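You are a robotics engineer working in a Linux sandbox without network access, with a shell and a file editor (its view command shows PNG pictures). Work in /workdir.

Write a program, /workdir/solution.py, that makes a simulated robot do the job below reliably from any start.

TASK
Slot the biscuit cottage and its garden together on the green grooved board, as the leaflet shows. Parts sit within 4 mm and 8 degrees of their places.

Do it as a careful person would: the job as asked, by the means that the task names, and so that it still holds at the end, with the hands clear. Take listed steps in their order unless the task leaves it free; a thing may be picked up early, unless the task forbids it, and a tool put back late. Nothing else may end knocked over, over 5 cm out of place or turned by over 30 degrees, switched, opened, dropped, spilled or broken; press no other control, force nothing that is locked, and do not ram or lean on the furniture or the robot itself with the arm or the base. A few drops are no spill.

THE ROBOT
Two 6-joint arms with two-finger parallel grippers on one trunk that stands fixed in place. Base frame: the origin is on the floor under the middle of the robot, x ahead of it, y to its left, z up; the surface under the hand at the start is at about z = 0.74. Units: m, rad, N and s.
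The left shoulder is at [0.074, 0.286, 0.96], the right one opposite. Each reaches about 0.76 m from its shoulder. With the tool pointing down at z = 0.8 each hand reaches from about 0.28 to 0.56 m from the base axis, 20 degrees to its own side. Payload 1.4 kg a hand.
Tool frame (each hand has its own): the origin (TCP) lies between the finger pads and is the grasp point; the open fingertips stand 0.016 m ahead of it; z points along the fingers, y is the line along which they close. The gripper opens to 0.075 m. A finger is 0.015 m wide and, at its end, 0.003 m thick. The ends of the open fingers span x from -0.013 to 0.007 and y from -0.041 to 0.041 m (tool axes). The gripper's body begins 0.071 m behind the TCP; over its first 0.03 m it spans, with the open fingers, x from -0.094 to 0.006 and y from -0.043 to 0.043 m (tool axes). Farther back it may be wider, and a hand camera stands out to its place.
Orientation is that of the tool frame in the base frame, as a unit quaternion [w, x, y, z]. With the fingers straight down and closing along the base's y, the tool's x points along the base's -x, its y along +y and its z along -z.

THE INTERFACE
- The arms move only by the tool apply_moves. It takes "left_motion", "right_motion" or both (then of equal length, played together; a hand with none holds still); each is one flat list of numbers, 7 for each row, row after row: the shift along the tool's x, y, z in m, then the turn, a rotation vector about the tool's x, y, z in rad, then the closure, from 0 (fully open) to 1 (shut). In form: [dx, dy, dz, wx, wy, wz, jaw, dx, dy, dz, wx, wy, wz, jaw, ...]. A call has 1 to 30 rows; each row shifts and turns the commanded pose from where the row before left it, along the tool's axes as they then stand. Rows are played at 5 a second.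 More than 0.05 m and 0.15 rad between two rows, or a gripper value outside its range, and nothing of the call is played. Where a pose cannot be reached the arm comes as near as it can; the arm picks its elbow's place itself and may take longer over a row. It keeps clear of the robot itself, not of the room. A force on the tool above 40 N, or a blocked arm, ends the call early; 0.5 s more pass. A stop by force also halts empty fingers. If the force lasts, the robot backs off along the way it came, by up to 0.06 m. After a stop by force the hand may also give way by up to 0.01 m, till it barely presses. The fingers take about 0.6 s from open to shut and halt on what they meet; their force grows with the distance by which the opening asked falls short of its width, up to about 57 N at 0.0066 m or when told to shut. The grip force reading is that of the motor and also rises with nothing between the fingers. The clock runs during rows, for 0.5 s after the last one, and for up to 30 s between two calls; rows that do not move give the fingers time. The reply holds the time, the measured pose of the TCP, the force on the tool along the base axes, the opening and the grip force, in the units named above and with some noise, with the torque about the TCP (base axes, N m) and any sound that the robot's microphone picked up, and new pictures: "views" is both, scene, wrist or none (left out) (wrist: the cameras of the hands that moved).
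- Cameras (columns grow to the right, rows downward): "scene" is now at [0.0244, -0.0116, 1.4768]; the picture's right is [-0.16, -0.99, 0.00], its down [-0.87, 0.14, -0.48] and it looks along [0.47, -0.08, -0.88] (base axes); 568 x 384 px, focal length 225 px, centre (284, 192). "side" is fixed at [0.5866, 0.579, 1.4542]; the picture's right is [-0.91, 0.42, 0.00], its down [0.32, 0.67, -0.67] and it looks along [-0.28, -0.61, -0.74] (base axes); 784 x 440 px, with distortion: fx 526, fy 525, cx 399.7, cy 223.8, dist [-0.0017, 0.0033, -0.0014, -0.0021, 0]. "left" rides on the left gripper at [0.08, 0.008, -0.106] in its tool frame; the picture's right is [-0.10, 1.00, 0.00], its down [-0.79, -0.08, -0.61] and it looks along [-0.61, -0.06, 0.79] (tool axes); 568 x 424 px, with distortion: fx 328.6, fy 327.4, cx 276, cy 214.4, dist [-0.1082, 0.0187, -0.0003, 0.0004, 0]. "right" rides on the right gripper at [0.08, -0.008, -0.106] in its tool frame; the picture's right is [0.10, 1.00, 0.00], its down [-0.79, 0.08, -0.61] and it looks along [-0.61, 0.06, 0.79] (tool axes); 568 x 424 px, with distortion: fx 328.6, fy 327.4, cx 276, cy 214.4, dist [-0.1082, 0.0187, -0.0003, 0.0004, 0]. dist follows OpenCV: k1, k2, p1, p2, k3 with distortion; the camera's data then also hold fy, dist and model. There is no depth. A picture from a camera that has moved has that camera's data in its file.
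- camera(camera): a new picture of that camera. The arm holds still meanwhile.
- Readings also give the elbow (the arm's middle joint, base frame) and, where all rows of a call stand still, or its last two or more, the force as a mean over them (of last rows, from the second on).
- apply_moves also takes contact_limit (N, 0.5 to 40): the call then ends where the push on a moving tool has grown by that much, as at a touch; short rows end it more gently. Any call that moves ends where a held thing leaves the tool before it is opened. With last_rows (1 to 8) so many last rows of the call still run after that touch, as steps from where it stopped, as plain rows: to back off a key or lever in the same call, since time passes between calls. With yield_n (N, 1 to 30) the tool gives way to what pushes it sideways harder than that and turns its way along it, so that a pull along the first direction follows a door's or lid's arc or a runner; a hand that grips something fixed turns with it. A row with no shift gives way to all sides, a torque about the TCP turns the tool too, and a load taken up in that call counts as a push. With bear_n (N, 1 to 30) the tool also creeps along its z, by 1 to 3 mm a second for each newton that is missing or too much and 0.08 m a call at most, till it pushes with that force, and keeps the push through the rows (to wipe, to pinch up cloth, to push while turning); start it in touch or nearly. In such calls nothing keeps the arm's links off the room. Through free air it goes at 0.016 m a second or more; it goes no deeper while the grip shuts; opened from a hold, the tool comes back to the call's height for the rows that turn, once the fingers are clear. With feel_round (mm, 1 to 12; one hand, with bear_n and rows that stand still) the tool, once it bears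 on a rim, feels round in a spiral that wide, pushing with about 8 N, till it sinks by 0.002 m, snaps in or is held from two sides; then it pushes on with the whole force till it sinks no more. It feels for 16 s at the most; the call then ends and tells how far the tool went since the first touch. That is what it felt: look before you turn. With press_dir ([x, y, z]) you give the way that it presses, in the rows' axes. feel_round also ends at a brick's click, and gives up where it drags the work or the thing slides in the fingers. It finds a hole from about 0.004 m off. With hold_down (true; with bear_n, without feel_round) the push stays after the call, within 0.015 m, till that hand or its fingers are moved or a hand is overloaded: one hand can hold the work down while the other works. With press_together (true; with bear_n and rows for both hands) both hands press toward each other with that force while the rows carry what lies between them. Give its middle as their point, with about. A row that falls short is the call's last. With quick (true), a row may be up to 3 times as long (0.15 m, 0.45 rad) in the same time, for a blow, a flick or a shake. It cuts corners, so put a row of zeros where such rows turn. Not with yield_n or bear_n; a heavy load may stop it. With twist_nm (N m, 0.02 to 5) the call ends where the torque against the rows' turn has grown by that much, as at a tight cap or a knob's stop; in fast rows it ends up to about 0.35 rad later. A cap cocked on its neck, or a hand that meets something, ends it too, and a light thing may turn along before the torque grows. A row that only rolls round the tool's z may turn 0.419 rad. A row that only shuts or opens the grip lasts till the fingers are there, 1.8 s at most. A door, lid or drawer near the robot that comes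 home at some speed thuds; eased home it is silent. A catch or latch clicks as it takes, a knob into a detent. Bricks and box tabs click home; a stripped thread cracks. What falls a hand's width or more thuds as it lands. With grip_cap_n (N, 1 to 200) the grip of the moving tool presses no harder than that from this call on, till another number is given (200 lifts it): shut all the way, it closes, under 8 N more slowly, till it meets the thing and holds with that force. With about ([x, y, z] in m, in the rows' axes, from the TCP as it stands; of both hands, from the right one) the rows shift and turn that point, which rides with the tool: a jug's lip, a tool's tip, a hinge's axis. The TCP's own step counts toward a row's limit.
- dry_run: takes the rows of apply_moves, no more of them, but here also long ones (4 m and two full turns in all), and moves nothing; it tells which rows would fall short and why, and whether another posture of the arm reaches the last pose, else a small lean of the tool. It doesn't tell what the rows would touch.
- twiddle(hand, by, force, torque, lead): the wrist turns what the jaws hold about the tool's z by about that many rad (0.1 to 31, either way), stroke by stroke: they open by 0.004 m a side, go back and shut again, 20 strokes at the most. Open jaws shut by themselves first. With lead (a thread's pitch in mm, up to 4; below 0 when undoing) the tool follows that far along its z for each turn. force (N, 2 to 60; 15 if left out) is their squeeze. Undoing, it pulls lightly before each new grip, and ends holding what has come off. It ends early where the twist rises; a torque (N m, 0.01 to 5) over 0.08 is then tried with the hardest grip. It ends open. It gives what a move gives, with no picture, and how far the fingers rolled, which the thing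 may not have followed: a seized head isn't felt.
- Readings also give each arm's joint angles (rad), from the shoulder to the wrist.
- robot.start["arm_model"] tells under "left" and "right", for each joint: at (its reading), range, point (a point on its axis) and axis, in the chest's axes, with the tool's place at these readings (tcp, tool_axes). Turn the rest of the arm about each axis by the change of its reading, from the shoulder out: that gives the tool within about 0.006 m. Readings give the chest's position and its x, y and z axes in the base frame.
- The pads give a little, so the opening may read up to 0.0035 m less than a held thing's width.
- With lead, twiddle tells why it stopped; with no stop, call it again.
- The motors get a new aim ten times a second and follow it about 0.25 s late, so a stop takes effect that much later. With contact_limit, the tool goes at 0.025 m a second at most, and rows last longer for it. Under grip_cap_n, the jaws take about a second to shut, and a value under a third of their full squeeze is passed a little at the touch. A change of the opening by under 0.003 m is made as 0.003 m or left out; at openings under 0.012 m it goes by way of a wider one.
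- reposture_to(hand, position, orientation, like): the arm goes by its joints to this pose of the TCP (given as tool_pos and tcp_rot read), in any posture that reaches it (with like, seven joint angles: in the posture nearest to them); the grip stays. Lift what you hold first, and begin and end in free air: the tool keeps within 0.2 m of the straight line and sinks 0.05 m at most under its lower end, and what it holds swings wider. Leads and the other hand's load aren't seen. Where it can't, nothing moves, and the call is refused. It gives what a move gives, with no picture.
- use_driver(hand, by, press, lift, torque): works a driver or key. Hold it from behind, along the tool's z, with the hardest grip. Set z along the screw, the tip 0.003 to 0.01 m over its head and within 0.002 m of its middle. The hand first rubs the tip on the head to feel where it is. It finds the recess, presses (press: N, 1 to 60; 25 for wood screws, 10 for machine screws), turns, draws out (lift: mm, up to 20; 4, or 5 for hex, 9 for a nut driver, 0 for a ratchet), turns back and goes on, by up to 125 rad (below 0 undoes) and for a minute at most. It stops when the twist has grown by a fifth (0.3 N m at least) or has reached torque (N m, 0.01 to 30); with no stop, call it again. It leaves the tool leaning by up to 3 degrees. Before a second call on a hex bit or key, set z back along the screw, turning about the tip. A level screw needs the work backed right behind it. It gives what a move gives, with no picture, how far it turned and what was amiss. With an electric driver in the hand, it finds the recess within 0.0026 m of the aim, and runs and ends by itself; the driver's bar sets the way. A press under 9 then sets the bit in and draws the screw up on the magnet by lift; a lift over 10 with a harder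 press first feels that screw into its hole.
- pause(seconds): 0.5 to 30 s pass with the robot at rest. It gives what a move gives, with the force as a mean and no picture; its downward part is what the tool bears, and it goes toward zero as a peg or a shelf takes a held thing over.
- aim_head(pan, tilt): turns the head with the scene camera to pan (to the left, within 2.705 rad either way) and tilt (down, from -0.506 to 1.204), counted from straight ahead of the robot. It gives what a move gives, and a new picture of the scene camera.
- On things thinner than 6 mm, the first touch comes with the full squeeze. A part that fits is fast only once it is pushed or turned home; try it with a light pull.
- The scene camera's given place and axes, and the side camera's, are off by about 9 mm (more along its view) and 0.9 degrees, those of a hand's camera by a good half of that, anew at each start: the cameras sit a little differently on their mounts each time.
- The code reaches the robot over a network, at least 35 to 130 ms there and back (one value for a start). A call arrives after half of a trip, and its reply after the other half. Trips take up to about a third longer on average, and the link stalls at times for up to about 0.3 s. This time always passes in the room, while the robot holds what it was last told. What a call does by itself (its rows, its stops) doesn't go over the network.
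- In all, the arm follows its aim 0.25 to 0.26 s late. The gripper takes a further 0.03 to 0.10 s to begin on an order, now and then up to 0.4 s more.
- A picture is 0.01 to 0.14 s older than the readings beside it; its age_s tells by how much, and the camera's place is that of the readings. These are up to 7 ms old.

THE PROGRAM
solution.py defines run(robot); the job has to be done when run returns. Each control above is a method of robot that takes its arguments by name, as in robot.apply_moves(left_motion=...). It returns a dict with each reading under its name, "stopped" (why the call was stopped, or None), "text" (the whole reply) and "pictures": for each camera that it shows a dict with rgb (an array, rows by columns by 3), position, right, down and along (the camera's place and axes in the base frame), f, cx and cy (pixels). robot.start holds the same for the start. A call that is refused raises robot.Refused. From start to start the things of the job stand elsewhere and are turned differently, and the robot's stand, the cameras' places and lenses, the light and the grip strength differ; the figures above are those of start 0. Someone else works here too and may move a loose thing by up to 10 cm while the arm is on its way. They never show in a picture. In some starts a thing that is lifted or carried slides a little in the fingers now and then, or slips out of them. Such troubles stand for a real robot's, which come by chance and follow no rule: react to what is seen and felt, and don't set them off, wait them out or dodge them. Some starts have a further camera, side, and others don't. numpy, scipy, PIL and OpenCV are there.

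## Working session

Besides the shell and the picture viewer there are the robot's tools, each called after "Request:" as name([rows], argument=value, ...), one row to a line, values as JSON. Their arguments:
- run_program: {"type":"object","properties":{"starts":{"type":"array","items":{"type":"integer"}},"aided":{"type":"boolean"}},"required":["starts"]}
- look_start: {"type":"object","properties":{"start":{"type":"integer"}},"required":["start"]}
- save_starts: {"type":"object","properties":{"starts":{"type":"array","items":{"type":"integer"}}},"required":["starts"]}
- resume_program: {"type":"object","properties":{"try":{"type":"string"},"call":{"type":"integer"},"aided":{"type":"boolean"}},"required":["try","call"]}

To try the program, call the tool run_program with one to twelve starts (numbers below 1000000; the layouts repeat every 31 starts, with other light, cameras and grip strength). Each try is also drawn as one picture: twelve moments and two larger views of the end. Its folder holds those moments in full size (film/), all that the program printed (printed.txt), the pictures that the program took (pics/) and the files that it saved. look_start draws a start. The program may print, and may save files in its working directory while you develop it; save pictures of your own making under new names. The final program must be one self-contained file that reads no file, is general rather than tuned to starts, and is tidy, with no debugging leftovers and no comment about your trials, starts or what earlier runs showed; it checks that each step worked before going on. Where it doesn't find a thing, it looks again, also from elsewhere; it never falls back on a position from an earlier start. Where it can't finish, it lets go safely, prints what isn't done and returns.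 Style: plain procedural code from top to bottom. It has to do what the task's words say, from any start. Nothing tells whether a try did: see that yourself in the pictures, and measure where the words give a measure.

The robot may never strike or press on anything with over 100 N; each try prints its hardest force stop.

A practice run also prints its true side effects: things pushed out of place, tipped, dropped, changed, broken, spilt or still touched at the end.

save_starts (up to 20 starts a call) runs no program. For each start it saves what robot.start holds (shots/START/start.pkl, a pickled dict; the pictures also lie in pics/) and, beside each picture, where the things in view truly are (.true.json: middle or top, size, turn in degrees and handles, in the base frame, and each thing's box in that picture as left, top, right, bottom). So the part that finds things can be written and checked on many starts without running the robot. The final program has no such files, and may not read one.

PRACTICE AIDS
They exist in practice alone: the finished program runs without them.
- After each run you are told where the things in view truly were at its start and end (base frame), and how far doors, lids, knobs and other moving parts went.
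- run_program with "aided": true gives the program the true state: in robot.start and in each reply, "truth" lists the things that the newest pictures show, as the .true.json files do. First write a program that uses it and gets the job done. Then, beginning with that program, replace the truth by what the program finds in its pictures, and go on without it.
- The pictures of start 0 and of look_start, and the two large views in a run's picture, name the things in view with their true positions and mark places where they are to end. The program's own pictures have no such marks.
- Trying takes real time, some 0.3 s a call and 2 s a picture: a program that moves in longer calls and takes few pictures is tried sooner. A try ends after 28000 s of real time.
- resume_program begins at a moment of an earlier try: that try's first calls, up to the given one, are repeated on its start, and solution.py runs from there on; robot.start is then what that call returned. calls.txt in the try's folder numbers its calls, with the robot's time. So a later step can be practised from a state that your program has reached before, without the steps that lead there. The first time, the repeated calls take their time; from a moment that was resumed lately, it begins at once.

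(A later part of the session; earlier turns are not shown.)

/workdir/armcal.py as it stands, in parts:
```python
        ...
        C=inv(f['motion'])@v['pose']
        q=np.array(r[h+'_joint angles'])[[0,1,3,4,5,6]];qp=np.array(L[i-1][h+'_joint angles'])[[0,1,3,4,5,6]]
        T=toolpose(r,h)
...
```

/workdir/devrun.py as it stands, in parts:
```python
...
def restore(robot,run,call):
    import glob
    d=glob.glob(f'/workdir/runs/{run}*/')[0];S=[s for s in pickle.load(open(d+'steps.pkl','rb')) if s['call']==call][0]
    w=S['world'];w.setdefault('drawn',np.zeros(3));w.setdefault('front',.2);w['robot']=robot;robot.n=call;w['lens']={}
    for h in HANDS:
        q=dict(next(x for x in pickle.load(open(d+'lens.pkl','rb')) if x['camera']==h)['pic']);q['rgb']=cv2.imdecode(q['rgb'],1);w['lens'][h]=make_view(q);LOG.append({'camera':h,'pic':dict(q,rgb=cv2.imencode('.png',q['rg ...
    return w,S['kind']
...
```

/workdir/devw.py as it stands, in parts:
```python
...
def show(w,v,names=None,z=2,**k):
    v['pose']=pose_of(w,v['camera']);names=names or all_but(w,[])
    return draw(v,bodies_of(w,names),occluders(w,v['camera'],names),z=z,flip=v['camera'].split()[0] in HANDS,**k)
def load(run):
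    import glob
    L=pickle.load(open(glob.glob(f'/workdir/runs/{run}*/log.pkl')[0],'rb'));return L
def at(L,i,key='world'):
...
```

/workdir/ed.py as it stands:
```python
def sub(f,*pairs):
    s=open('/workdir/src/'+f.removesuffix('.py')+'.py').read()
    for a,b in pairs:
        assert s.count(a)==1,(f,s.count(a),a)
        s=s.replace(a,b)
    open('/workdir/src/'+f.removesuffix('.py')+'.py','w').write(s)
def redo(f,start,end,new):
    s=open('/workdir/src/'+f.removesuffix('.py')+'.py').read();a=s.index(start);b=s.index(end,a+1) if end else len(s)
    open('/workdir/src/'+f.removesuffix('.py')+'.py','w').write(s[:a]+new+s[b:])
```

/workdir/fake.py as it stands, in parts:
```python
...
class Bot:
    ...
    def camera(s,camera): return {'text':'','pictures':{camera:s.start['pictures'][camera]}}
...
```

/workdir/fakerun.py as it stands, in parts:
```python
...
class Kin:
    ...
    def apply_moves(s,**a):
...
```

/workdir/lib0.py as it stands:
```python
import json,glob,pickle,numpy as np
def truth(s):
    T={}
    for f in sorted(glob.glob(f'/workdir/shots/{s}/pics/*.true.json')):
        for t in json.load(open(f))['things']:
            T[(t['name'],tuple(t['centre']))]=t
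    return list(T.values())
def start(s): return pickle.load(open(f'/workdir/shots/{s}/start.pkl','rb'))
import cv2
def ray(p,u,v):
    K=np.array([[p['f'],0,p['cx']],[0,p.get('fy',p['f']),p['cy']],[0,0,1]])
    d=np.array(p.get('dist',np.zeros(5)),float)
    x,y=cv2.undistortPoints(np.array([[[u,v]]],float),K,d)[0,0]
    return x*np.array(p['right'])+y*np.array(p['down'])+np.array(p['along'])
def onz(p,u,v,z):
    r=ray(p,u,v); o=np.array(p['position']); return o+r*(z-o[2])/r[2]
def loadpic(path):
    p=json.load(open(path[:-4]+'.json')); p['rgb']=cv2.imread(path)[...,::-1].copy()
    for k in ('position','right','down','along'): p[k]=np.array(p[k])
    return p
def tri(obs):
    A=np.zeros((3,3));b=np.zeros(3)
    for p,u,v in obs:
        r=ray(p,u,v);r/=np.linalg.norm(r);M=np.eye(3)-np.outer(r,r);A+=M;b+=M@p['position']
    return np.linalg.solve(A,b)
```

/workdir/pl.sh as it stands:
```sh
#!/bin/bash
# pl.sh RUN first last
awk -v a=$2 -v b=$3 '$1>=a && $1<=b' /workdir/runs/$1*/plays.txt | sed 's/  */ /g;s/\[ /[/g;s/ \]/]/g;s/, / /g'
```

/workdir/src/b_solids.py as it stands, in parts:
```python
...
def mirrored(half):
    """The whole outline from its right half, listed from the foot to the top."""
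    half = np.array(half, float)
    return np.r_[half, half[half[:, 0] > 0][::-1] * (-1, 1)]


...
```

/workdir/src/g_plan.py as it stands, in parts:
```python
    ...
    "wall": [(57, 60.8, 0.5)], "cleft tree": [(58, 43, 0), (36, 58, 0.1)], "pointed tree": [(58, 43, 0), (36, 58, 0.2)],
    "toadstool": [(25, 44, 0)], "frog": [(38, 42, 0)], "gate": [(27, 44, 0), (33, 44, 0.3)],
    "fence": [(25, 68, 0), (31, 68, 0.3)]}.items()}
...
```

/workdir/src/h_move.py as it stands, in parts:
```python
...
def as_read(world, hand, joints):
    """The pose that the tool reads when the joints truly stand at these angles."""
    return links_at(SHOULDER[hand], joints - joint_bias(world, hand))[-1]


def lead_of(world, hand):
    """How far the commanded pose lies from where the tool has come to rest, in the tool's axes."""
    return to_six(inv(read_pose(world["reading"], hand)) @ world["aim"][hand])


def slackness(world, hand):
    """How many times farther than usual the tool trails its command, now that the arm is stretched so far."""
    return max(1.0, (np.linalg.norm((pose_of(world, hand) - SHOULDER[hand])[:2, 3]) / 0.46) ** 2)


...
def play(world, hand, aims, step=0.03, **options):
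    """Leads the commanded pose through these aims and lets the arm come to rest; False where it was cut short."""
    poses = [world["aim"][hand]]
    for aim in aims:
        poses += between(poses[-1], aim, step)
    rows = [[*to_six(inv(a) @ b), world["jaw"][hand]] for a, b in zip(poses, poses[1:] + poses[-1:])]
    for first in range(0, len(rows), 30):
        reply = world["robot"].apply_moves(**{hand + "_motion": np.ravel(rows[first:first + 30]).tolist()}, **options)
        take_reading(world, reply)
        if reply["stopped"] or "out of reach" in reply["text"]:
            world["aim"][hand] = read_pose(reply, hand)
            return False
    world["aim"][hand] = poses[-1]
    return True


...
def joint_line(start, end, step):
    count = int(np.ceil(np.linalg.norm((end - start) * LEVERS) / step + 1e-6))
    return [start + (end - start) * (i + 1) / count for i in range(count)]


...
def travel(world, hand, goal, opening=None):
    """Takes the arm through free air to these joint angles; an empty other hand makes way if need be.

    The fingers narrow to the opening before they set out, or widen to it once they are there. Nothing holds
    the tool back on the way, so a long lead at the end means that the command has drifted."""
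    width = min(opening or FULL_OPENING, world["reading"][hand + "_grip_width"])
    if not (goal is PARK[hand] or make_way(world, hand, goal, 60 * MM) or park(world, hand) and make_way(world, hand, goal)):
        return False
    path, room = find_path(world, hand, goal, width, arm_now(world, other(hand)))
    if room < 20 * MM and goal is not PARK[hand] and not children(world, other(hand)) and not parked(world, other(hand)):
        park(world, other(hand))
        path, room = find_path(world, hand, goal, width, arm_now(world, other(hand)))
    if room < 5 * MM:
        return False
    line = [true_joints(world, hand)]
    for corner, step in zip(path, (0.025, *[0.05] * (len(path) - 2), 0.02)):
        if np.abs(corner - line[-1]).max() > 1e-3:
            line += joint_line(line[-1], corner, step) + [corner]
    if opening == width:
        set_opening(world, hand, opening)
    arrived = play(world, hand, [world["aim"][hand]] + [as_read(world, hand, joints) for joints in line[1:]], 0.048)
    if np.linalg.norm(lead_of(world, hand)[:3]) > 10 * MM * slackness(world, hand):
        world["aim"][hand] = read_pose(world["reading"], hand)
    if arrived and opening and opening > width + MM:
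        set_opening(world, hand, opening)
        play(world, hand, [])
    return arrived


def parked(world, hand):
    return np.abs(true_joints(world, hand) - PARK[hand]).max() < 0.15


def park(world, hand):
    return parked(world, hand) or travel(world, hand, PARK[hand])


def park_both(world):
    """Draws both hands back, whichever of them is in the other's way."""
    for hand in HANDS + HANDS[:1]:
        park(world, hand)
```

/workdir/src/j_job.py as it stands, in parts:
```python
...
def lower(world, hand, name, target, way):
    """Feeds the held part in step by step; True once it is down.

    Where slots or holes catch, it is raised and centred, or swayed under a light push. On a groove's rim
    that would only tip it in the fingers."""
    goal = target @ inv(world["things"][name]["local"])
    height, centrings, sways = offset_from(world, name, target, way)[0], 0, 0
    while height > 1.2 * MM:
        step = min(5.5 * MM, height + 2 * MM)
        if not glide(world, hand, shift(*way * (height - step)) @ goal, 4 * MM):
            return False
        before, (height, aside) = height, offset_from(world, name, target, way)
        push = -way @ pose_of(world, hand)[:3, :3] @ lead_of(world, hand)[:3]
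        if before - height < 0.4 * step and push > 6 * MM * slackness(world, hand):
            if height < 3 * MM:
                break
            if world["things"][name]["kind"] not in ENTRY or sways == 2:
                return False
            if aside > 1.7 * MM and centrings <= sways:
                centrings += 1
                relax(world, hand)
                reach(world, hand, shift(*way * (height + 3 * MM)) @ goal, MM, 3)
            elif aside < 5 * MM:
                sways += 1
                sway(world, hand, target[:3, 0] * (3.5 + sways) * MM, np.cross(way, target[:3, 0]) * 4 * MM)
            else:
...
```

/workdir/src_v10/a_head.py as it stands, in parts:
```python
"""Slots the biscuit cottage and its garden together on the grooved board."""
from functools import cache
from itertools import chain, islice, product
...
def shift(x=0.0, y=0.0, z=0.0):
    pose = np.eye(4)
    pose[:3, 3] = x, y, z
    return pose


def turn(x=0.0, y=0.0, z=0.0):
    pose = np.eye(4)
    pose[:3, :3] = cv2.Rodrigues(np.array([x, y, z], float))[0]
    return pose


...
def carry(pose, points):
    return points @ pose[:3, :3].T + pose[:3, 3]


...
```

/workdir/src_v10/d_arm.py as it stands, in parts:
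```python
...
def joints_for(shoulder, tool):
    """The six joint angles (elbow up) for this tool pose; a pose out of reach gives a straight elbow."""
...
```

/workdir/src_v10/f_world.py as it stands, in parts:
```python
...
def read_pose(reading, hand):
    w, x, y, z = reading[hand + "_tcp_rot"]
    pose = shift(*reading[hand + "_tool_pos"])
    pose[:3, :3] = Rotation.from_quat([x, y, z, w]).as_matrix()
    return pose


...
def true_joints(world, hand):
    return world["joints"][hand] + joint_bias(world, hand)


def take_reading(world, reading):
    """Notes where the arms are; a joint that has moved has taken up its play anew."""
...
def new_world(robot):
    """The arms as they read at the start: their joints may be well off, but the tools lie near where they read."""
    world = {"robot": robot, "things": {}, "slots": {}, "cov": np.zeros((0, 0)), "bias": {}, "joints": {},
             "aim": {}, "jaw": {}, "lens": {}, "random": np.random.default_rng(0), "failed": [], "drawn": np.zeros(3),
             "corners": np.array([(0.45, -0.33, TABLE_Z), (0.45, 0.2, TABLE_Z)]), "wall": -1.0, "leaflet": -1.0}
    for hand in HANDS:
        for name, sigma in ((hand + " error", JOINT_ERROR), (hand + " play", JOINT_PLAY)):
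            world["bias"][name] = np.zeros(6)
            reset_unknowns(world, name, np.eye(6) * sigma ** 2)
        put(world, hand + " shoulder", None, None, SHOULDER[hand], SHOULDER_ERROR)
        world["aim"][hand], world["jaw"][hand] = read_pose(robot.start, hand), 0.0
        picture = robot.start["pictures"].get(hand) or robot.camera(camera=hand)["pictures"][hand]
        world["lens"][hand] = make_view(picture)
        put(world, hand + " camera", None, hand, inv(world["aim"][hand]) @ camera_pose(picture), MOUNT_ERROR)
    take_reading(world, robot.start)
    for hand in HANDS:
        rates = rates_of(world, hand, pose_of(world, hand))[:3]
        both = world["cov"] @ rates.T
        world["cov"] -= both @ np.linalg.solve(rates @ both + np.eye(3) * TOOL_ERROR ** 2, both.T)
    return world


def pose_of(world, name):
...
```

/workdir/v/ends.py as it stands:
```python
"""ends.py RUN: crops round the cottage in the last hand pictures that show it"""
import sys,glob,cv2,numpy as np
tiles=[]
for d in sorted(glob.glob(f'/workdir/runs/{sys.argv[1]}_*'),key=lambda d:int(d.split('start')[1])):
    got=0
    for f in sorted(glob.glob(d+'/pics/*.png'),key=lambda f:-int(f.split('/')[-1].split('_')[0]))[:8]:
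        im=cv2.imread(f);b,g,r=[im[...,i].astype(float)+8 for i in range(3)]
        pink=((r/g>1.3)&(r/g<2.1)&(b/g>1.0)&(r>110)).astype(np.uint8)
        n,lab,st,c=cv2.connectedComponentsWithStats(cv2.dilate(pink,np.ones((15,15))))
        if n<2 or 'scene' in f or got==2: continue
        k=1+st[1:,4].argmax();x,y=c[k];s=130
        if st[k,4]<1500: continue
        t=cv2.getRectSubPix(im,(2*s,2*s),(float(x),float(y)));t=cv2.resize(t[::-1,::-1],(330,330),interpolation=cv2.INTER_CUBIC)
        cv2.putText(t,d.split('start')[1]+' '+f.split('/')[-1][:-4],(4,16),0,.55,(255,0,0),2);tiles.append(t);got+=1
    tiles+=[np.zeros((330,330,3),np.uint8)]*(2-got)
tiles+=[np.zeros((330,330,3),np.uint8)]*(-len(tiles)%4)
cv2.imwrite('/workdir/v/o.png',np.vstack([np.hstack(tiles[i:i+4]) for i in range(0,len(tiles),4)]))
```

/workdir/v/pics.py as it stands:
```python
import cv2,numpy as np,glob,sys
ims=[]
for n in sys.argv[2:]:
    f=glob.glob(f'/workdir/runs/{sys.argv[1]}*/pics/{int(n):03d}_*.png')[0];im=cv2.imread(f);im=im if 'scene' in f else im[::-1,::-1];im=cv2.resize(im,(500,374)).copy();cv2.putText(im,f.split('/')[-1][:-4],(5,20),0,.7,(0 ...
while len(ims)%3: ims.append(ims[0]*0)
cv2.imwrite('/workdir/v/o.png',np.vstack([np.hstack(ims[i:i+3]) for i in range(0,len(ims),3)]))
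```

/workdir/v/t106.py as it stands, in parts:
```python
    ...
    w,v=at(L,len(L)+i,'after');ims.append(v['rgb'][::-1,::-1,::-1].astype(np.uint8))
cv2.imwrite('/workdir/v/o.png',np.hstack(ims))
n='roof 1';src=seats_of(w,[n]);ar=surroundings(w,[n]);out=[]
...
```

```bash
cd /workdir; cat > v/t136.py <<'E'
import sys;sys.path.insert(0,'/workdir')
from devw import *
import inspect,core
L=load('060_start136');tiles=[]
for i in (91,92,95,96,100,101,115,116):
    w,v=at(L,i,'after');n='toadstool 6'
    im=show(w,v,[n,'board'],z=1) if False else None
    P=carry(pose_of(w,n),SKINS['toadstool'].mean(0)[None])
    q=dict(L[i]['pic']);rgb=cv2.imdecode(q['rgb'],1)
    cam=inv(v['pose']);pc=carry(cam,P)[0]
    K=np.array([[q['f'],0,q['cx']],[0,q.get('fy',q['f']),q['cy']],[0,0,1.]]);D=np.array(q.get('dist',[0]*5),float)
    pr=lambda X:cv2.projectPoints(carry(cam,X),np.zeros(3),np.zeros(3),K,D)[0][:,0]
    c=pr(P)[0];s=int(0.05*q['f']/pc[2]);z=440/(2*s)
    t=cv2.warpAffine(rgb[...,::-1].copy(),np.array([[z,0,220-z*c[0]],[0,z,220-z*c[1]]]),(440,440),flags=cv2.INTER_CUBIC)
    o=np.array(mirrored(HALF_OUTLINES['toadstool']),float)
    for y in (-4,4):
        X=carry(pose_of(w,n),np.c_[o[:,0],np.full(len(o),y),o[:,1]]*MM);u=(pr(X)-c)*z+220
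        cv2.polylines(t,[(u*16).astype(np.int32)],True,(255,255,0),1,cv2.LINE_AA,4)
    t=t[::-1,::-1].copy();cv2.putText(t,'%d %s'%(i,L[i]['camera']),(5,20),0,.7,(255,0,0),2);tiles.append(t)
cv2.imwrite('/workdir/v/o.png',np.vstack([np.hstack(tiles[:4]),np.hstack(tiles[4:])]))
E
python3 v/t136.py
```

```text
(no output)
```

View /workdir/v/o.png

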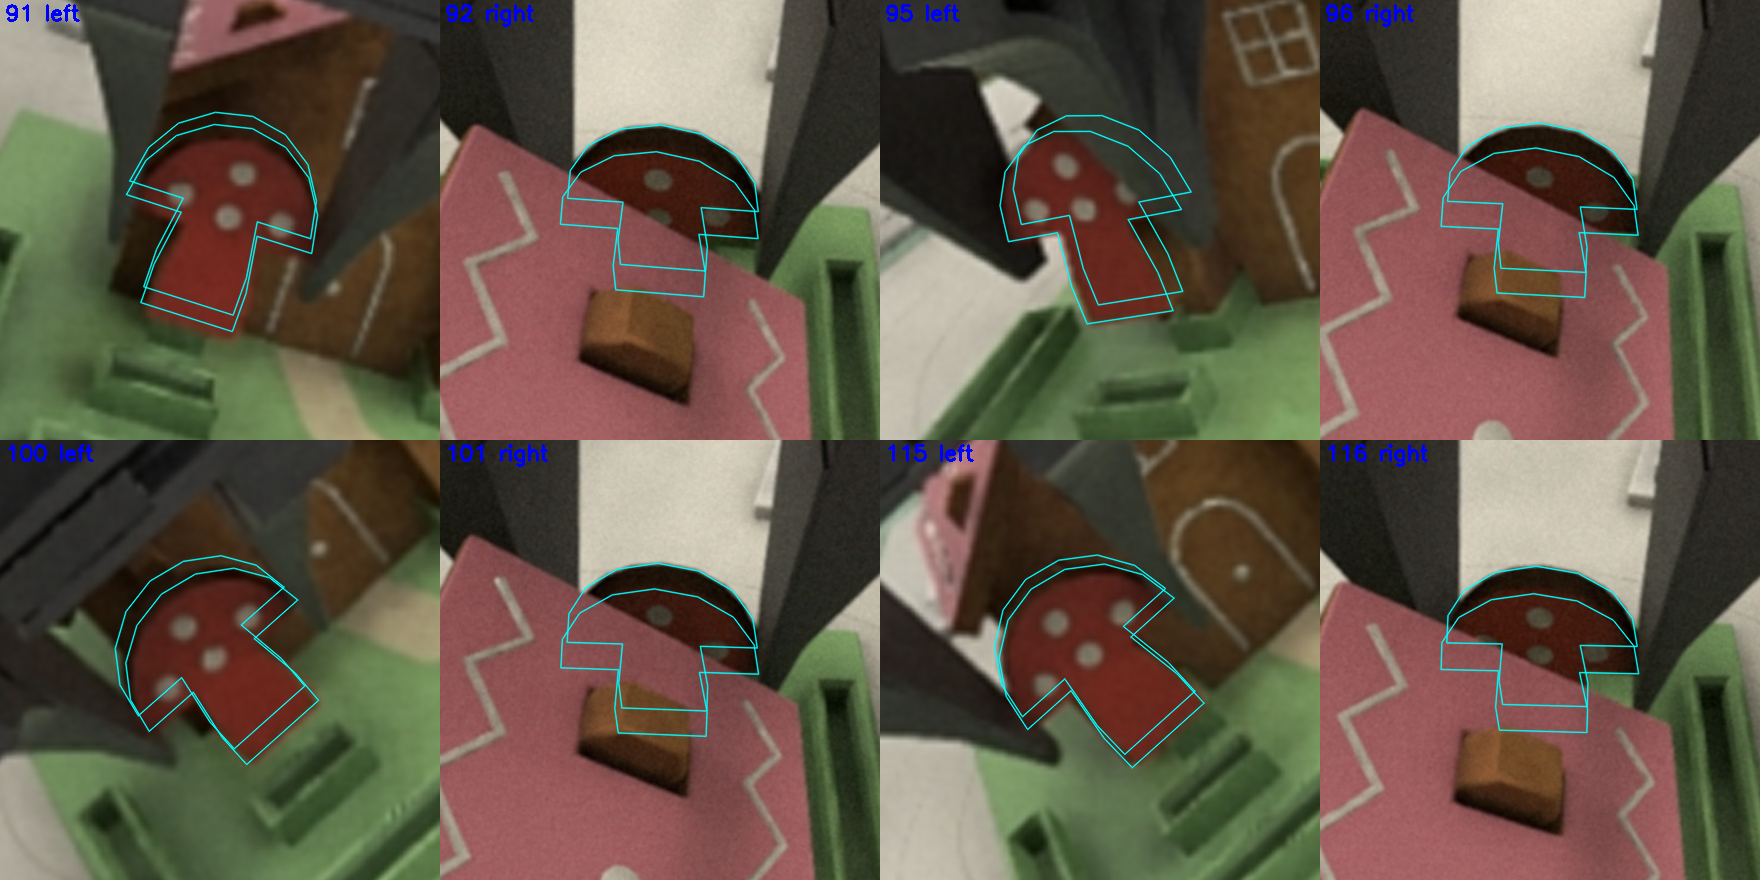

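```bash
cd /workdir; ./pl.sh 060_start136 400 410 | cut -c1-150; cat > solution.py <<'E'
import sys; sys.path.insert(0,'/workdir')
from core import *
def run(robot):
    for c in ('left','right','scene'):
        r=robot.camera(camera=c)
        T=r['truth']
        B=[t for t in T if 'board' in t['name']]
        for t in T:
            if 'toad' in t['name'] or 'board' in t['name']: print(c,t)
            if 'toad' in t['name'] and B:
                Bt=shift(*B[0]['centre'][:2],TABLE_Z)@turn(z=B[0]['yaw']*DEG);print('   rel',carry(inv(Bt),np.array(t['centre']))*1e3,t['yaw']-B[0]['yaw'])
E
sed -n 404,409p runs/060_start136/calls.txt | cut -c1-150
```

```text
400 r t 760.7 pos [417.3 30.4 792.3] lead [0.7 2.4 -3.8] [-0.4 0.2 -0.1] dq [3. 27. -37. 17. -3. 5.] q [0.78 1.04 1. 1.03 0.13 -0.97] F [-1.7 -2.1 0.5
402 r t 762.0 pos [418.3 31.9 790.8] lead [-0.3 1.9 -3.3] [-0.4 0.3 0.2] dq [4. 22. -30. 16. -2. 1.] q [0.78 1.05 0.99 1.03 0.13 -0.97] F [-2.9 -3.6 -
404 r t 763.4 pos [417.5 31.5 786.8] lead [-0.3 2.1 -4.8] [-0.2 0.1 0.2] dq [3. 18. -14. 0. -0. -0.] q [0.78 1.06 0.99 1.03 0.13 -0.97] F [-0.3 -1.6 0
405 r t 764.6 pos [418.7 32.7 783.7] lead [-1.5 1. -7.2] [-0.2 0.1 0.3] dq [4. 13. 4. -13. -1. -1.] q [0.78 1.06 0.99 1.01 0.13 -0.97] F [3.7 1.9 1.8]
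406 r t 765.7 pos [418.6 32.8 783.4] lead [-2.5 -0.2 -12.4] [-0.5 0.2 0.2] dq [4. 19. 15. -25. -3. 1.] q [0.78 1.06 1. 1. 0.13 -0.97] F [5.3 3.9 4.3] 
407 r t 766.7 pos [419.5 31.4 783.9] lead [-0.9 1.4 -0.5] [-0.1 0.1 0.2] dq [3. 5. -7. 4. -0. 0.] q [0.77 1.05 1.01 1. 0.13 -0.97] F [-0.2 1.3 -0.6] 4
408 r t 768.1 pos [417.4 30.7 791.2] lead [1.2 2. 5.3] [0.3 -0.4 0.1] dq [2. -5. -11. 9. -1. -1.] q [0.78 1.04 0.99 1.03 0.13 -0.97] F [0.4 0.7 -1.1] 
409 r t 769.2 pos [419.2 32.1 798.1] lead [1.4 1.2 4.1] [0.4 -0.5 -0.] dq [0. -8. -1. -1. -1. 1.] q [0.78 1.04 0.98 1.05 0.13 -0.98] F [3.0 2.9 -0.1] 
404 763.4 s apply_moves
405 764.6 s apply_moves
406 765.7 s apply_moves
407 766.7 s apply_moves
408 768.1 s apply_moves
409 769.2 s apply_moves
```

Request:
resume_program(try="060_start136", call=406, aided=true)

```text
start 136: the program ran to its end; ended at 766 s after 3 calls; force stops 0; side effects: cot toadstool1 is still touched; picture: runs/062_start136/film.png
truly, at the start (base frame, m): grooved board middle [0.383, -0.037, 0.747], turned -169.0 degrees; wall biscuit middle [0.478, 0.223, 0.778], turned -89.0 degrees; wall biscuit middle [0.436, 0.222, 0.778], turned -89.0 degrees; gable biscuit middle [0.562, 0.224, 0.807], turned -89.0 degrees; gable biscuit middle [0.52, 0.223, 0.807], turned -89.0 degrees; cleft tree biscuit middle [0.492, -0.357, 0.784], turned -85.0 degrees; pointed tree biscuit middle [0.529, -0.261, 0.793], turned -85.0 degrees; frog biscuit middle [0.484, -0.265, 0.775], turned -85.0 degrees; toadstool biscuit middle [0.448, -0.361, 0.772], turned -85.0 degrees; fence biscuit middle [0.403, -0.365, 0.767], turned -85.0 degrees; fence biscuit middle [0.394, -0.273, 0.767], turned -85.0 degrees; fence biscuit middle [0.358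, -0.369, 0.767], turned -85.0 degrees; fence biscuit middle [0.35, -0.277, 0.767], turned -85.0 degrees; gate biscuit middle [0.439, -0.269, 0.771], turned -85.0 degrees; roof biscuit middle [0.359, 0.231, 0.744], turned -82.0 degrees; roof biscuit middle [0.256, 0.208, 0.744], turned -82.0 degrees
truly, at the end (base frame, m): grooved board middle [0.349, -0.044, 0.747], turned -167.0 degrees; wall biscuit middle [0.366, -0.077, 0.775], turned -77.0 degrees; wall biscuit middle [0.436, -0.061, 0.775], turned -77.0 degrees; gable biscuit middle [0.409, -0.103, 0.804], turned -167.0 degrees; gable biscuit middle [0.393, -0.035, 0.804], turned -167.0 degrees; cleft tree biscuit middle [0.282, -0.116, 0.781], turned 13.0 degrees; pointed tree biscuit middle [0.281, -0.115, 0.79], turned -77.0 degrees; frog biscuit middle [0.484, -0.265, 0.775], turned -85.0 degrees; toadstool biscuit middle [0.421, 0.027, 0.776], turned 11.0 degrees; fence biscuit middle [0.403, -0.365, 0.767], turned -85.0 degrees; fence biscuit middle [0.394, -0.273, 0.767], turned -85.0 degrees; fence biscuit middle [0.358, -0.369, 0.767], turned -85.0 degrees; fence biscuit middle [0.35, -0.277, 0.767], turned -85.0 degrees; gate biscuit middle [0.439, -0.269, 0.771], turned -85.0 degrees; roof biscuit middle [0.364, -0.078, 0.824], turned -77.0 degrees; roof biscuit middle [0.438, -0.061, 0.824], turned -77.0 degrees
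left {'name': 'grooved board', 'centre': [0.349, -0.044, 0.747], 'size': [0.29, 0.215, 0.014], 'yaw': -167.0, 'tilt': 0, 'foot_top_z': [0.74, 0.754]}
left {'name': 'toadstool biscuit', 'centre': [0.421, 0.027, 0.776], 'size': [0.044, 0.008, 0.048], 'yaw': 11.0, 'tilt': 2, 'foot_top_z': [0.751, 0.801]}
   rel [-86.12616952 -52.98379869  36.        ] 178.0
right {'name': 'grooved board', 'centre': [0.349, -0.044, 0.747], 'size': [0.29, 0.215, 0.014], 'yaw': -167.0, 'tilt': 0, 'foot_top_z': [0.74, 0.754]}
right {'name': 'toadstool biscuit', 'centre': [0.421, 0.027, 0.776], 'size': [0.044, 0.008, 0.048], 'yaw': 11.0, 'tilt': 2, 'foot_top_z': [0.751, 0.801]}
   rel [-86.12616952 -52.98379869  36.        ] 178.0
scene {'name': 'grooved board', 'centre': [0.349, -0.044, 0.747], 'size': [0.29, 0.215, 0.014], 'yaw': -167.0, 'tilt': 0, 'foot_top_z': [0.74, 0.754]}
scene {'name': 'toadstool biscuit', 'centre': [0.421, 0.027, 0.776], 'size': [0.044, 0.008, 0.048], 'yaw': 11.0, 'tilt': 2, 'foot_top_z': [0.751, 0.801]}
   rel [-86.12616952 -52.98379869  36.        ] 178.0
```

```bash
cd /workdir; cat > v/jam.py <<'E'
import sys,glob,re
from collections import Counter
n=Counter();J={}
for r in sys.argv[1:]:
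  for f in sorted(glob.glob(f'/workdir/runs/{r}_*/dev.txt')):
    cur=None
    for l in open(f):
        m=re.search(r'TAKE (.+?) \d+ (left|right) (face|edge)',l)
        if m: cur=(m[1],m[3]);n[cur]+=1
        if 'lower False' in l:
            h=[x for x in l.split()[3:] if '/' in x][-1].split('/')[0];J.setdefault(cur,[]).append(f.split('start')[1].split('/')[0]+':'+h)
for k in sorted(n): print(k,n[k],' '.join(J.get(k,[])))
E
ls runs | cut -d_ -f1 | uniq -c | tail -22 | tr '\n' ' '; python3 v/jam.py 058 060; grep -n "^ENTRY\|HOVER" src/g_plan.py | head
```

```text
      1 041       1 042       1 043       1 044       1 045       1 046       1 047       3 048       1 049       1 050       1 051       8 052       8 053       1 054       8 055       4 056       6 057       8 058       1 059       8 060       1 061       1 062 ('cleft tree', 'edge') 16 127:8.5 134:8.5
('fence', 'edge') 47 126:8.6 126:7.9 126:7.6 129:10.7 129:10.0 129:9.8 129:7.9 132:7.9 132:8.6 135:7.1 137:8.3 137:8.5 137:6.9 137:8.3 137:6.9 137:7.5 137:6.3 137:6.2 137:7.1 137:6.7 137:6.8 137:7.3 137:7.3 140:7.2 140:7.5 140:7.4 141:8.8
('fence', 'face') 16 126:8.0 131:8.1 138:7.4 138:9.8 139:9.6 139:8.0 139:8.6
('frog', 'edge') 16 131:8.0 139:9.1
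('gable', 'edge') 34 
('gate', 'edge') 13 130:8.5 134:8.4 136:7.5 137:7.4 137:7.7 137:7.7 137:6.9
('gate', 'face') 2 129:9.9 129:10.0
('gumdrop', 'edge') 49 
('pointed tree', 'edge') 16 
('roof', 'edge') 36 126:7.8 131:6.2
('toadstool', 'edge') 16 128:8.7 131:9.8 132:8.4 136:6.0 136:10.0 136:7.3 136:7.5 136:9.5 136:9.9 136:8.3 136:9.0 136:9.8 136:9.4 136:9.8 136:9.7 136:10.3 136:10.0 136:10.0 136:9.3 136:6.6 136:7.6 136:6.0 136:5.5 136:5.8 136:5.7 137:9.0
('toadstool', 'face') 1 139:4.4 139:4.0
('wall', 'edge') 32 133:5.2
98:ENTRY = {"gable": 60, "pointed tree": 72, "roof": 13, "gumdrop": 10}
99:HOVER = 9 * MM
230:            high = shift(*way_out(pose) * (seat["entry"] + HOVER)) @ low
```

```bash
cd /workdir; cat > solution.py <<'E'
import sys; sys.path.insert(0,'/workdir')
from core import *
def run(robot):
    def tell(tag):
        r=robot.camera(camera='left');T=r['truth']
        B=[t for t in T if 'board' in t['name']][0];t=[t for t in T if 'toad' in t['name']][0]
        Bt=shift(*B['centre'][:2],TABLE_Z)@turn(z=B['yaw']*DEG);print(tag,(carry(inv(Bt),np.array(t['centre']))*1e3).round(1),t['yaw']-B['yaw'],t['tilt'],B['centre'],r['right_tool_pos'],r['right_force']);return Bt,r
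    Bt,r=tell('start');R=read_pose(r,'right')[:3,:3]
    for a,b in ((2,2.5),(3,3.5),(4.5,4)):
        P=[np.zeros(3)]+[np.sin(t)*Bt[:3,0]*a*MM+np.cos(t)*Bt[:3,1]*b*MM for t in np.arange(25)*np.pi/6]+[np.zeros(3)]*2
        robot.apply_moves(right_motion=np.ravel([[*((q-p)@R),0,0,0,1] for p,q in zip(P,P[1:])]).tolist());tell((a,b))
E
sed -n 356,357p runs/060_start136/calls.txt; ls runs/060_start136 runs/062_start136
```

```text
356 674.6 s apply_moves
357 674.6 s camera
runs/060_start136:
calls.txt
dev.txt
film
film.png
lens.pkl
log.pkl
pics
plays.txt
printed.txt
solution.py
steps.pkl

runs/062_start136:
calls.txt
film
film.png
pics
printed.txt
solution.py
```

Request:
resume_program(try="060_start136", call=406, aided=true)

```text
start 136: the program crashed; ended at 766 s after 1 calls; force stops 0; side effects: cot toadstool1 is still touched; picture: runs/063_start136/film.png
truly, at the start (base frame, m): grooved board middle [0.383, -0.037, 0.747], turned -169.0 degrees; wall biscuit middle [0.478, 0.223, 0.778], turned -89.0 degrees; wall biscuit middle [0.436, 0.222, 0.778], turned -89.0 degrees; gable biscuit middle [0.562, 0.224, 0.807], turned -89.0 degrees; gable biscuit middle [0.52, 0.223, 0.807], turned -89.0 degrees; cleft tree biscuit middle [0.492, -0.357, 0.784], turned -85.0 degrees; pointed tree biscuit middle [0.529, -0.261, 0.793], turned -85.0 degrees; frog biscuit middle [0.484, -0.265, 0.775], turned -85.0 degrees; toadstool biscuit middle [0.448, -0.361, 0.772], turned -85.0 degrees; fence biscuit middle [0.403, -0.365, 0.767], turned -85.0 degrees; fence biscuit middle [0.394, -0.273, 0.767], turned -85.0 degrees; fence biscuit middle [0.358, -0.369, 0.767], turned -85.0 degrees; fence biscuit middle [0.35, -0.277, 0.767], turned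 -85.0 degrees; gate biscuit middle [0.439, -0.269, 0.771], turned -85.0 degrees; roof biscuit middle [0.359, 0.231, 0.744], turned -82.0 degrees; roof biscuit middle [0.256, 0.208, 0.744], turned -82.0 degrees
truly, at the end (base frame, m): grooved board middle [0.349, -0.044, 0.747], turned -167.0 degrees; wall biscuit middle [0.366, -0.077, 0.775], turned -77.0 degrees; wall biscuit middle [0.436, -0.061, 0.775], turned -77.0 degrees; gable biscuit middle [0.409, -0.103, 0.804], turned -167.0 degrees; gable biscuit middle [0.393, -0.035, 0.804], turned -167.0 degrees; cleft tree biscuit middle [0.282, -0.116, 0.781], turned 13.0 degrees; pointed tree biscuit middle [0.281, -0.115, 0.79], turned -77.0 degrees; frog biscuit middle [0.484, -0.265, 0.775], turned -85.0 degrees; toadstool biscuit middle [0.421, 0.027, 0.776], turned 11.0 degrees; fence biscuit middle [0.403, -0.365, 0.767], turned -85.0 degrees; fence biscuit middle [0.358, -0.369, 0.767], turned -85.0 degrees; fence biscuit middle [0.35, -0.277, 0.767], turned -85.0 degrees; roof biscuit middle [0.364, -0.078, 0.824], turned -77.0 degrees; roof biscuit middle [0.438, -0.061, 0.824], turned -77.0 degrees; gumdrop middle [0.281, -0.3, 0.751], turned -9.0 degrees; gumdrop middle [0.571, -0.478, 0.751], turned -66.0 degrees
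Traceback (most recent call last):
  File "solution.py", line 8, in run
    Bt,r=tell('start');R=read_pose(r,'right')[:3,:3]
         ~~~~^^^^^^^^^
  File "solution.py", line 7, in tell
    Bt=shift(*B['centre'][:2],TABLE_Z)@turn(z=B['yaw']*DEG);print(tag,(carry(inv(Bt),np.array(t['centre']))*1e3).round(1),t['yaw']-B['yaw'],t['tilt'],B['centre'],r['right_tool_pos'],r['right_force']);return Bt,r
                                                                                                                                                                  ~^^^^^^^^^^^^^^^^^^
KeyError: 'right_tool_pos'
```

```bash
cd /workdir; sed -i "s/,r\['right_tool_pos'\],r\['right_force'\]);return Bt,r/);return Bt,robot.start/" solution.py; tail -5 solution.py | cut -c1-220
```

```text
        Bt=shift(*B['centre'][:2],TABLE_Z)@turn(z=B['yaw']*DEG);print(tag,(carry(inv(Bt),np.array(t['centre']))*1e3).round(1),t['yaw']-B['yaw'],t['tilt'],B['centre']);return Bt,robot.start
    Bt,r=tell('start');R=read_pose(r,'right')[:3,:3]
    for a,b in ((2,2.5),(3,3.5),(4.5,4)):
        P=[np.zeros(3)]+[np.sin(t)*Bt[:3,0]*a*MM+np.cos(t)*Bt[:3,1]*b*MM for t in np.arange(25)*np.pi/6]+[np.zeros(3)]*2
        robot.apply_moves(right_motion=np.ravel([[*((q-p)@R),0,0,0,1] for p,q in zip(P,P[1:])]).tolist());tell((a,b))
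```

Request:
resume_program(try="060_start136", call=406, aided=true)

```text
start 136: the program ran to its end; ended at 784 s after 7 calls; force stops 0; side effects: cot toadstool1 is still touched; picture: runs/064_start136/film.png
truly, at the start (base frame, m): grooved board middle [0.383, -0.037, 0.747], turned -169.0 degrees; wall biscuit middle [0.478, 0.223, 0.778], turned -89.0 degrees; wall biscuit middle [0.436, 0.222, 0.778], turned -89.0 degrees; gable biscuit middle [0.562, 0.224, 0.807], turned -89.0 degrees; gable biscuit middle [0.52, 0.223, 0.807], turned -89.0 degrees; cleft tree biscuit middle [0.492, -0.357, 0.784], turned -85.0 degrees; pointed tree biscuit middle [0.529, -0.261, 0.793], turned -85.0 degrees; frog biscuit middle [0.484, -0.265, 0.775], turned -85.0 degrees; toadstool biscuit middle [0.448, -0.361, 0.772], turned -85.0 degrees; fence biscuit middle [0.403, -0.365, 0.767], turned -85.0 degrees; fence biscuit middle [0.394, -0.273, 0.767], turned -85.0 degrees; fence biscuit middle [0.358, -0.369, 0.767], turned -85.0 degrees; fence biscuit middle [0.35, -0.277, 0.767], turned -85.0 degrees; gate biscuit middle [0.439, -0.269, 0.771], turned -85.0 degrees; roof biscuit middle [0.359, 0.231, 0.744], turned -82.0 degrees; roof biscuit middle [0.256, 0.208, 0.744], turned -82.0 degrees
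truly, at the end (base frame, m): grooved board middle [0.349, -0.044, 0.747], turned -167.0 degrees; wall biscuit middle [0.366, -0.077, 0.775], turned -77.0 degrees; wall biscuit middle [0.436, -0.061, 0.775], turned -77.0 degrees; gable biscuit middle [0.409, -0.103, 0.804], turned -167.0 degrees; gable biscuit middle [0.393, -0.035, 0.804], turned -167.0 degrees; cleft tree biscuit middle [0.282, -0.116, 0.781], turned 13.0 degrees; pointed tree biscuit middle [0.281, -0.116, 0.79], turned -77.0 degrees; frog biscuit middle [0.484, -0.265, 0.775], turned -85.0 degrees; toadstool biscuit middle [0.421, 0.027, 0.769], turned 11.0 degrees; fence biscuit middle [0.403, -0.365, 0.767], turned -85.0 degrees; fence biscuit middle [0.358, -0.369, 0.767], turned -85.0 degrees; fence biscuit middle [0.35, -0.277, 0.767], turned -85.0 degrees; roof biscuit middle [0.364, -0.078, 0.824], turned -77.0 degrees; roof biscuit middle [0.438, -0.061, 0.824], turned -77.0 degrees; gumdrop middle [0.281, -0.3, 0.751], turned -9.0 degrees; gumdrop middle [0.571, -0.478, 0.751], turned -66.0 degrees
start [-86.1 -53.   36. ] 178.0 2 [0.349, -0.044, 0.747]
(2, 2.5) [-86.1 -53.   36. ] 178.0 2 [0.349, -0.044, 0.747]
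(3, 3.5) [-85.9 -52.   29. ] 178.0 1 [0.349, -0.044, 0.747]
(4.5, 4) [-86.1 -53.   29. ] 178.0 1 [0.349, -0.044, 0.747]
```

```bash
cd /workdir; cat > solution.py <<'E'
import sys; sys.path.insert(0,'/workdir')
from core import *
def run(robot):
    w=new_world(robot)
    for h in HANDS: play(w,h,[as_read(w,h,j) for j in joint_line(true_joints(w,h),PARK[h],.04)],.048)
    G=shift(.5,-.2,.95)@DOWN
    play(w,'right',[as_read(w,'right',j) for j in joint_line(true_joints(w,'right'),joints_for(SHOULDER['right'],G),.04)],.048)
    def probe(tag,h):
        A=w['aim'][h];L=[]
        for d in np.r_[np.eye(3),-np.eye(3)]*.025:
            play(w,h,[shift(*d)@A,A],.006);l=lead_of(w,h);L.append(np.r_[A[:3,:3]@l[:3]*1e3,A[:3,:3]@l[3:]/DEG])
        print(tag,h,np.mean(L,0).round(1),'last',L[-1].round(1))
    probe('base','right')
    for k in range(3):
        h='left';A=w['aim'][h];x,y,z,s=Rotation.from_matrix(A[:3,:3]).as_quat()
        take_reading(w,robot.reposture_to(hand=h,position=A[:3,3].tolist(),orientation=[s,x,y,z],like=list(w['reading'][h+'_joint angles'])))
        probe('after left reposture','right')
    robot.aim_head(pan=0.0,tilt=1.05);probe('after head','right')
    robot.pause(seconds=1);probe('after pause','right')
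E
```

```text
(no output)
```

Request:
run_program(starts=[0])

```text
start 0: the program ran to its end; ended at 95 s after 44 calls; force stops 0; side effects: none; picture: runs/065_start0/film.png
truly, at the start (base frame, m): grooved board middle [0.317, 0.005, 0.747], turned 93.0 degrees; wall biscuit middle [0.442, 0.273, 0.778], turned -90.0 degrees; wall biscuit middle [0.4, 0.273, 0.778], turned -90.0 degrees; gable biscuit middle [0.526, 0.273, 0.807], turned -90.0 degrees; gable biscuit middle [0.484, 0.273, 0.807], turned -90.0 degrees; cleft tree biscuit middle [0.461, -0.335, 0.784], turned -102.0 degrees; pointed tree biscuit middle [0.524, -0.254, 0.793], turned -102.0 degrees; frog biscuit middle [0.48, -0.245, 0.775], turned -102.0 degrees; toadstool biscuit middle [0.417, -0.326, 0.772], turned -102.0 degrees; fence biscuit middle [0.373, -0.317, 0.767], turned -102.0 degrees; fence biscuit middle [0.392, -0.227, 0.767], turned -102.0 degrees; fence biscuit middle [0.329, -0.307, 0.767], turned -102.0 degrees; fence biscuit middle [0.348, -0.217, 0.767], turned -102.0 degrees; gate biscuit middle [0.436, -0.236, 0.771], turned -102.0 degrees; roof biscuit middle [0.319, 0.285, 0.744], turned -89.0 degrees; roof biscuit middle [0.225, 0.267, 0.744], turned -84.0 degrees
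truly, at the end (base frame, m): grooved board middle [0.317, 0.005, 0.747], turned 93.0 degrees; wall biscuit middle [0.442, 0.273, 0.778], turned -90.0 degrees; wall biscuit middle [0.4, 0.273, 0.778], turned -90.0 degrees; gable biscuit middle [0.526, 0.273, 0.807], turned -90.0 degrees; gable biscuit middle [0.484, 0.273, 0.807], turned -90.0 degrees; cleft tree biscuit middle [0.461, -0.335, 0.784], turned -102.0 degrees; pointed tree biscuit middle [0.524, -0.254, 0.793], turned -102.0 degrees; frog biscuit middle [0.48, -0.245, 0.775], turned -102.0 degrees; toadstool biscuit middle [0.417, -0.326, 0.772], turned -102.0 degrees; fence biscuit middle [0.373, -0.317, 0.767], turned -102.0 degrees; fence biscuit middle [0.392, -0.227, 0.767], turned -102.0 degrees; fence biscuit middle [0.329, -0.307, 0.767], turned -102.0 degrees; fence biscuit middle [0.348, -0.217, 0.767], turned -102.0 degrees; gate biscuit middle [0.436, -0.236, 0.771], turned -102.0 degrees; roof biscuit middle [0.319, 0.285, 0.744], turned -89.0 degrees; roof biscuit middle [0.225, 0.267, 0.744], turned -84.0 degrees
base right [ 0.1  0.2 -1.6 -0.1  0.4 -0.1] last [ 0.5  0.3 -4.8 -0.5  0.9 -0.3]
after left reposture right [ 0.8  0.  -2.3 -0.1  0.3  0.1] last [ 1.5 -0.6 -5.5 -0.7  0.8 -0.1]
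after left reposture right [ 0.3  0.4 -0.6  0.   0.2 -0.1] last [ 0.5  0.8 -2.9 -0.2  0.5 -0.4]
after left reposture right [-0.1  0.1 -2.1 -0.1  0.4  0.1] last [ 0.6  0.9 -5.4 -0.6  0.9 -0. ]
after head right [ 0.1  0.2 -1.2 -0.1  0.3 -0.1] last [ 0.2  0.3 -3.1 -0.4  0.5 -0.3]
after pause right [ 0.8  0.6 -0.6 -0.   0.2 -0.1] last [ 1.4  1.9 -2.2 -0.5  0.5 -0.4]
```

```bash
cd /workdir; cat > /tmp/e.py <<'E'
import sys;sys.path.insert(0,'/workdir')
from ed import *
sub('h_move',
('''    """Leads the commanded pose through these aims and lets the arm come to rest; False where it was cut short."""
''','''    """Leads the commanded pose through these aims and lets the arm come to rest; False where it was cut short.

    After that, both arms are commanded to somewhere near where they read."""
'''),
('''            world["aim"][hand] = read_pose(reply, hand)
            return False
''','''            world["aim"], world["adrift"] = {each: read_pose(reply, each) for each in HANDS}, set(HANDS)
            return False
'''),
('''    The fingers narrow to the opening before they set out, or widen to it once they are there. Nothing holds
    the tool back on the way, so a long lead at the end means that the command has drifted."""
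    width = min(opening or FULL_OPENING, world["reading"][hand + "_grip_width"])
''','''    The fingers narrow to the opening before they set out, or widen to it once they are there."""
    width = min(opening or FULL_OPENING, world["reading"][hand + "_grip_width"])
    if hand in world["adrift"] and goal is not PARK[hand]:
        park(world, hand)
'''),
('''    if np.linalg.norm(lead_of(world, hand)[:3]) > 10 * MM * slackness(world, hand):
        world["aim"][hand] = read_pose(world["reading"], hand)
''',''),
('''def park(world, hand):
    return parked(world, hand) or travel(world, hand, PARK[hand])
''','''def park(world, hand):
    """Draws a hand back and there, in free air, states its commanded pose anew if that is no longer known exactly."""
    if not (parked(world, hand) or travel(world, hand, PARK[hand])):
        return False
    if hand in world["adrift"]:
        aim = world["aim"][hand]
        take_reading(world, world["robot"].reposture_to(
            hand=hand, position=aim[:3, 3].tolist(), like=list(world["reading"][hand + "_joint angles"]),
            orientation=np.roll(Rotation.from_matrix(aim[:3, :3]).as_quat(), 1).tolist()))
        world["adrift"].remove(hand)
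    return True
'''))
sub('f_world',('''             "aim": {}, "jaw": {}, "lens": {}, "random": np.random.default_rng(0), "failed": [], "drawn": np.zeros(3),
             "corners": np.array([(0.45, -0.33, TABLE_Z), (0.45, 0.2, TABLE_Z)]), "wall": -1.0, "leaflet": -1.0}
''','''             "aim": {}, "adrift": set(), "jaw": {}, "lens": {}, "random": np.random.default_rng(0), "failed": [],
             "drawn": np.zeros(3), "corners": np.array([(0.45, -0.33, TABLE_Z), (0.45, 0.2, TABLE_Z)]),
             "wall": -1.0, "leaflet": -1.0}
'''))
sub('j_job',
('''    Where slots or holes catch, it is raised and centred, or swayed under a light push. On a groove's rim
    that would only tip it in the fingers."""''','''    Where slots, holes or a groove's mouth catch, it is raised and centred, or swayed under a light push.
    On a groove's rim that would only tip it in the fingers."""'''),
('''            if world["things"][name]["kind"] not in ENTRY or sways == 2:
''','''            if sways == 2 or world["things"][name]["kind"] not in ENTRY and height > (RAIL - 0.5) * MM:
'''))
E
python3 /tmp/e.py; grep -h "!!" runs/058_*/dev.txt runs/060_*/dev.txt | cut -c1-200 | head -30; grep -n "lead" runs/058_*/dev.txt runs/060_*/dev.txt | grep travel | python3 -c "
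import sys,re,numpy as np
for l in sys.stdin:
    m=re.search(r'lead \[(.*?)\]',l);v=np.array(m[1].split(),float)
    if np.linalg.norm(v)>11 or not v.any(): print(l[5:140].strip())
" | head -20
```

```text
1173   !! call 659 apply_moves None ['left hand out of reach, approached as far as the arm can: row 18 (row 18: the arm would meet the other arm; short by 0.024 m and 0.052 rad)']
 418   !! call 224 apply_moves stopped in row 5 (left hand): the held thing left the tool; the commanded pose is now the measured one []
 909   !! call 520 apply_moves None ['left hand out of reach, approached as far as the arm can: row 23 (row 23: the arm would meet the other arm; short by 0.008 m and 0.0 rad)']
 463   !! call 269 apply_moves stopped in row 5 (left hand): the held thing left the tool; the commanded pose is now the measured one []
 589   !! call 317 apply_moves stopped in row 11 (right hand): the held thing left the tool; the commanded pose is now the measured one []
 566   !! call 326 apply_moves stopped in row 10 (left hand): the held thing left the tool; the commanded pose is now the measured one []
1247   !! call 649 apply_moves None ['left hand out of reach, approached as far as the arm can: row 13 (row 13: the arm would meet the other arm; short by 0.01 m and 0.0 rad)']
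058_start128/dev.txt:597:1173   travel left False [ 0.385 -0.051  0.985] lead [0. 0. 0.] [0. 0. 0.] call 659
058_start129/dev.txt:535:1318   travel left True [ 0.318 -0.252  0.903] lead [ -1.5 -12.   -2.7] [ 1.4 -0.8 -0.4] call 566
058_start132/dev.txt:465: 909   travel left False [0.303 0.013 1.046] lead [0. 0. 0.] [0. 0. 0.] call 520
060_start135/dev.txt:272: 589   travel right False [0.384 0.07  0.869] lead [0. 0. 0.] [0. 0. 0.] call 317
060_start137/dev.txt:290: 566   travel left False [0.446 0.182 0.817] lead [0. 0. 0.] [0. 0. 0.] call 326
060_start140/dev.txt:610:1247   travel left False [ 0.329 -0.063  1.009] lead [0. 0. 0.] [0. 0. 0.] call 649
```

```bash
cd /workdir; sed -n 1,30p src/a_head.py; cat > /tmp/e.py <<'E'
import sys;sys.path.insert(0,'/workdir')
from ed import *
sub('h_move',('''        aim = world["aim"][hand]
        take_reading(world, world["robot"].reposture_to(
            hand=hand, position=aim[:3, 3].tolist(), like=list(world["reading"][hand + "_joint angles"]),
            orientation=np.roll(Rotation.from_matrix(aim[:3, :3]).as_quat(), 1).tolist()))
        world["adrift"].remove(hand)
''','''        robot, aim = world["robot"], world["aim"][hand]
        with suppress(robot.Refused):
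            take_reading(world, robot.reposture_to(
                hand=hand, position=aim[:3, 3].tolist(), like=list(world["reading"][hand + "_joint angles"]),
                orientation=np.roll(Rotation.from_matrix(aim[:3, :3]).as_quat(), 1).tolist()))
            world["adrift"].remove(hand)
'''))
sub('a_head',('from functools import','from contextlib import suppress\nfrom functools import'))
E
python3 /tmp/e.py; sed -i "s/w.setdefault('front',.2);/w.setdefault('front',.2);w.setdefault('adrift',set());/" devrun.py; ./mk.sh; python3 fakerun.py 4 1 6; cp sol_dev.py solution.py; cp -r src src_v11; python3 v/ends.py 060 >/dev/null; ls runs/060_start135/pics | sort -n | tail -8 | tr '\n' ' '
```

```text
"""Slots the biscuit cottage and its garden together on the grooved board."""
from functools import cache
from itertools import chain, islice, product

import cv2
import numpy as np
from scipy.spatial import ConvexHull, cKDTree
from scipy.spatial.transform import Rotation

MM = 0.001
DEG = np.pi / 180
TABLE_Z = 0.74
HANDS = ("left", "right")


# ---------------------------------------------------------------- poses (4 x 4)

def shift(x=0.0, y=0.0, z=0.0):
    pose = np.eye(4)
    pose[:3, 3] = x, y, z
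    return pose


def turn(x=0.0, y=0.0, z=0.0):
    pose = np.eye(4)
    pose[:3, :3] = cv2.Rodrigues(np.array([x, y, z], float))[0]
    return pose


def from_six(six):
  2182  14361 110905 /workdir/solution.py
6 0.39   95 MOVED gumdrop 1 [ 568 -120]|MOVED roof 1 [424 159] 55s
1 0.42    5 MOVED gumdrop 1 [ 239 -128]|MOVED gumdrop 2 [ 310 -331]|rake board 40 118s
790_left.json 790_left.png 793_left.json 793_left.png 797_right.json 797_right.png 802_left.json 802_left.png 
```

```bash
cd /workdir; python3 v/pics.py 060_start135 793 797 802
```

```text
(no output)
```

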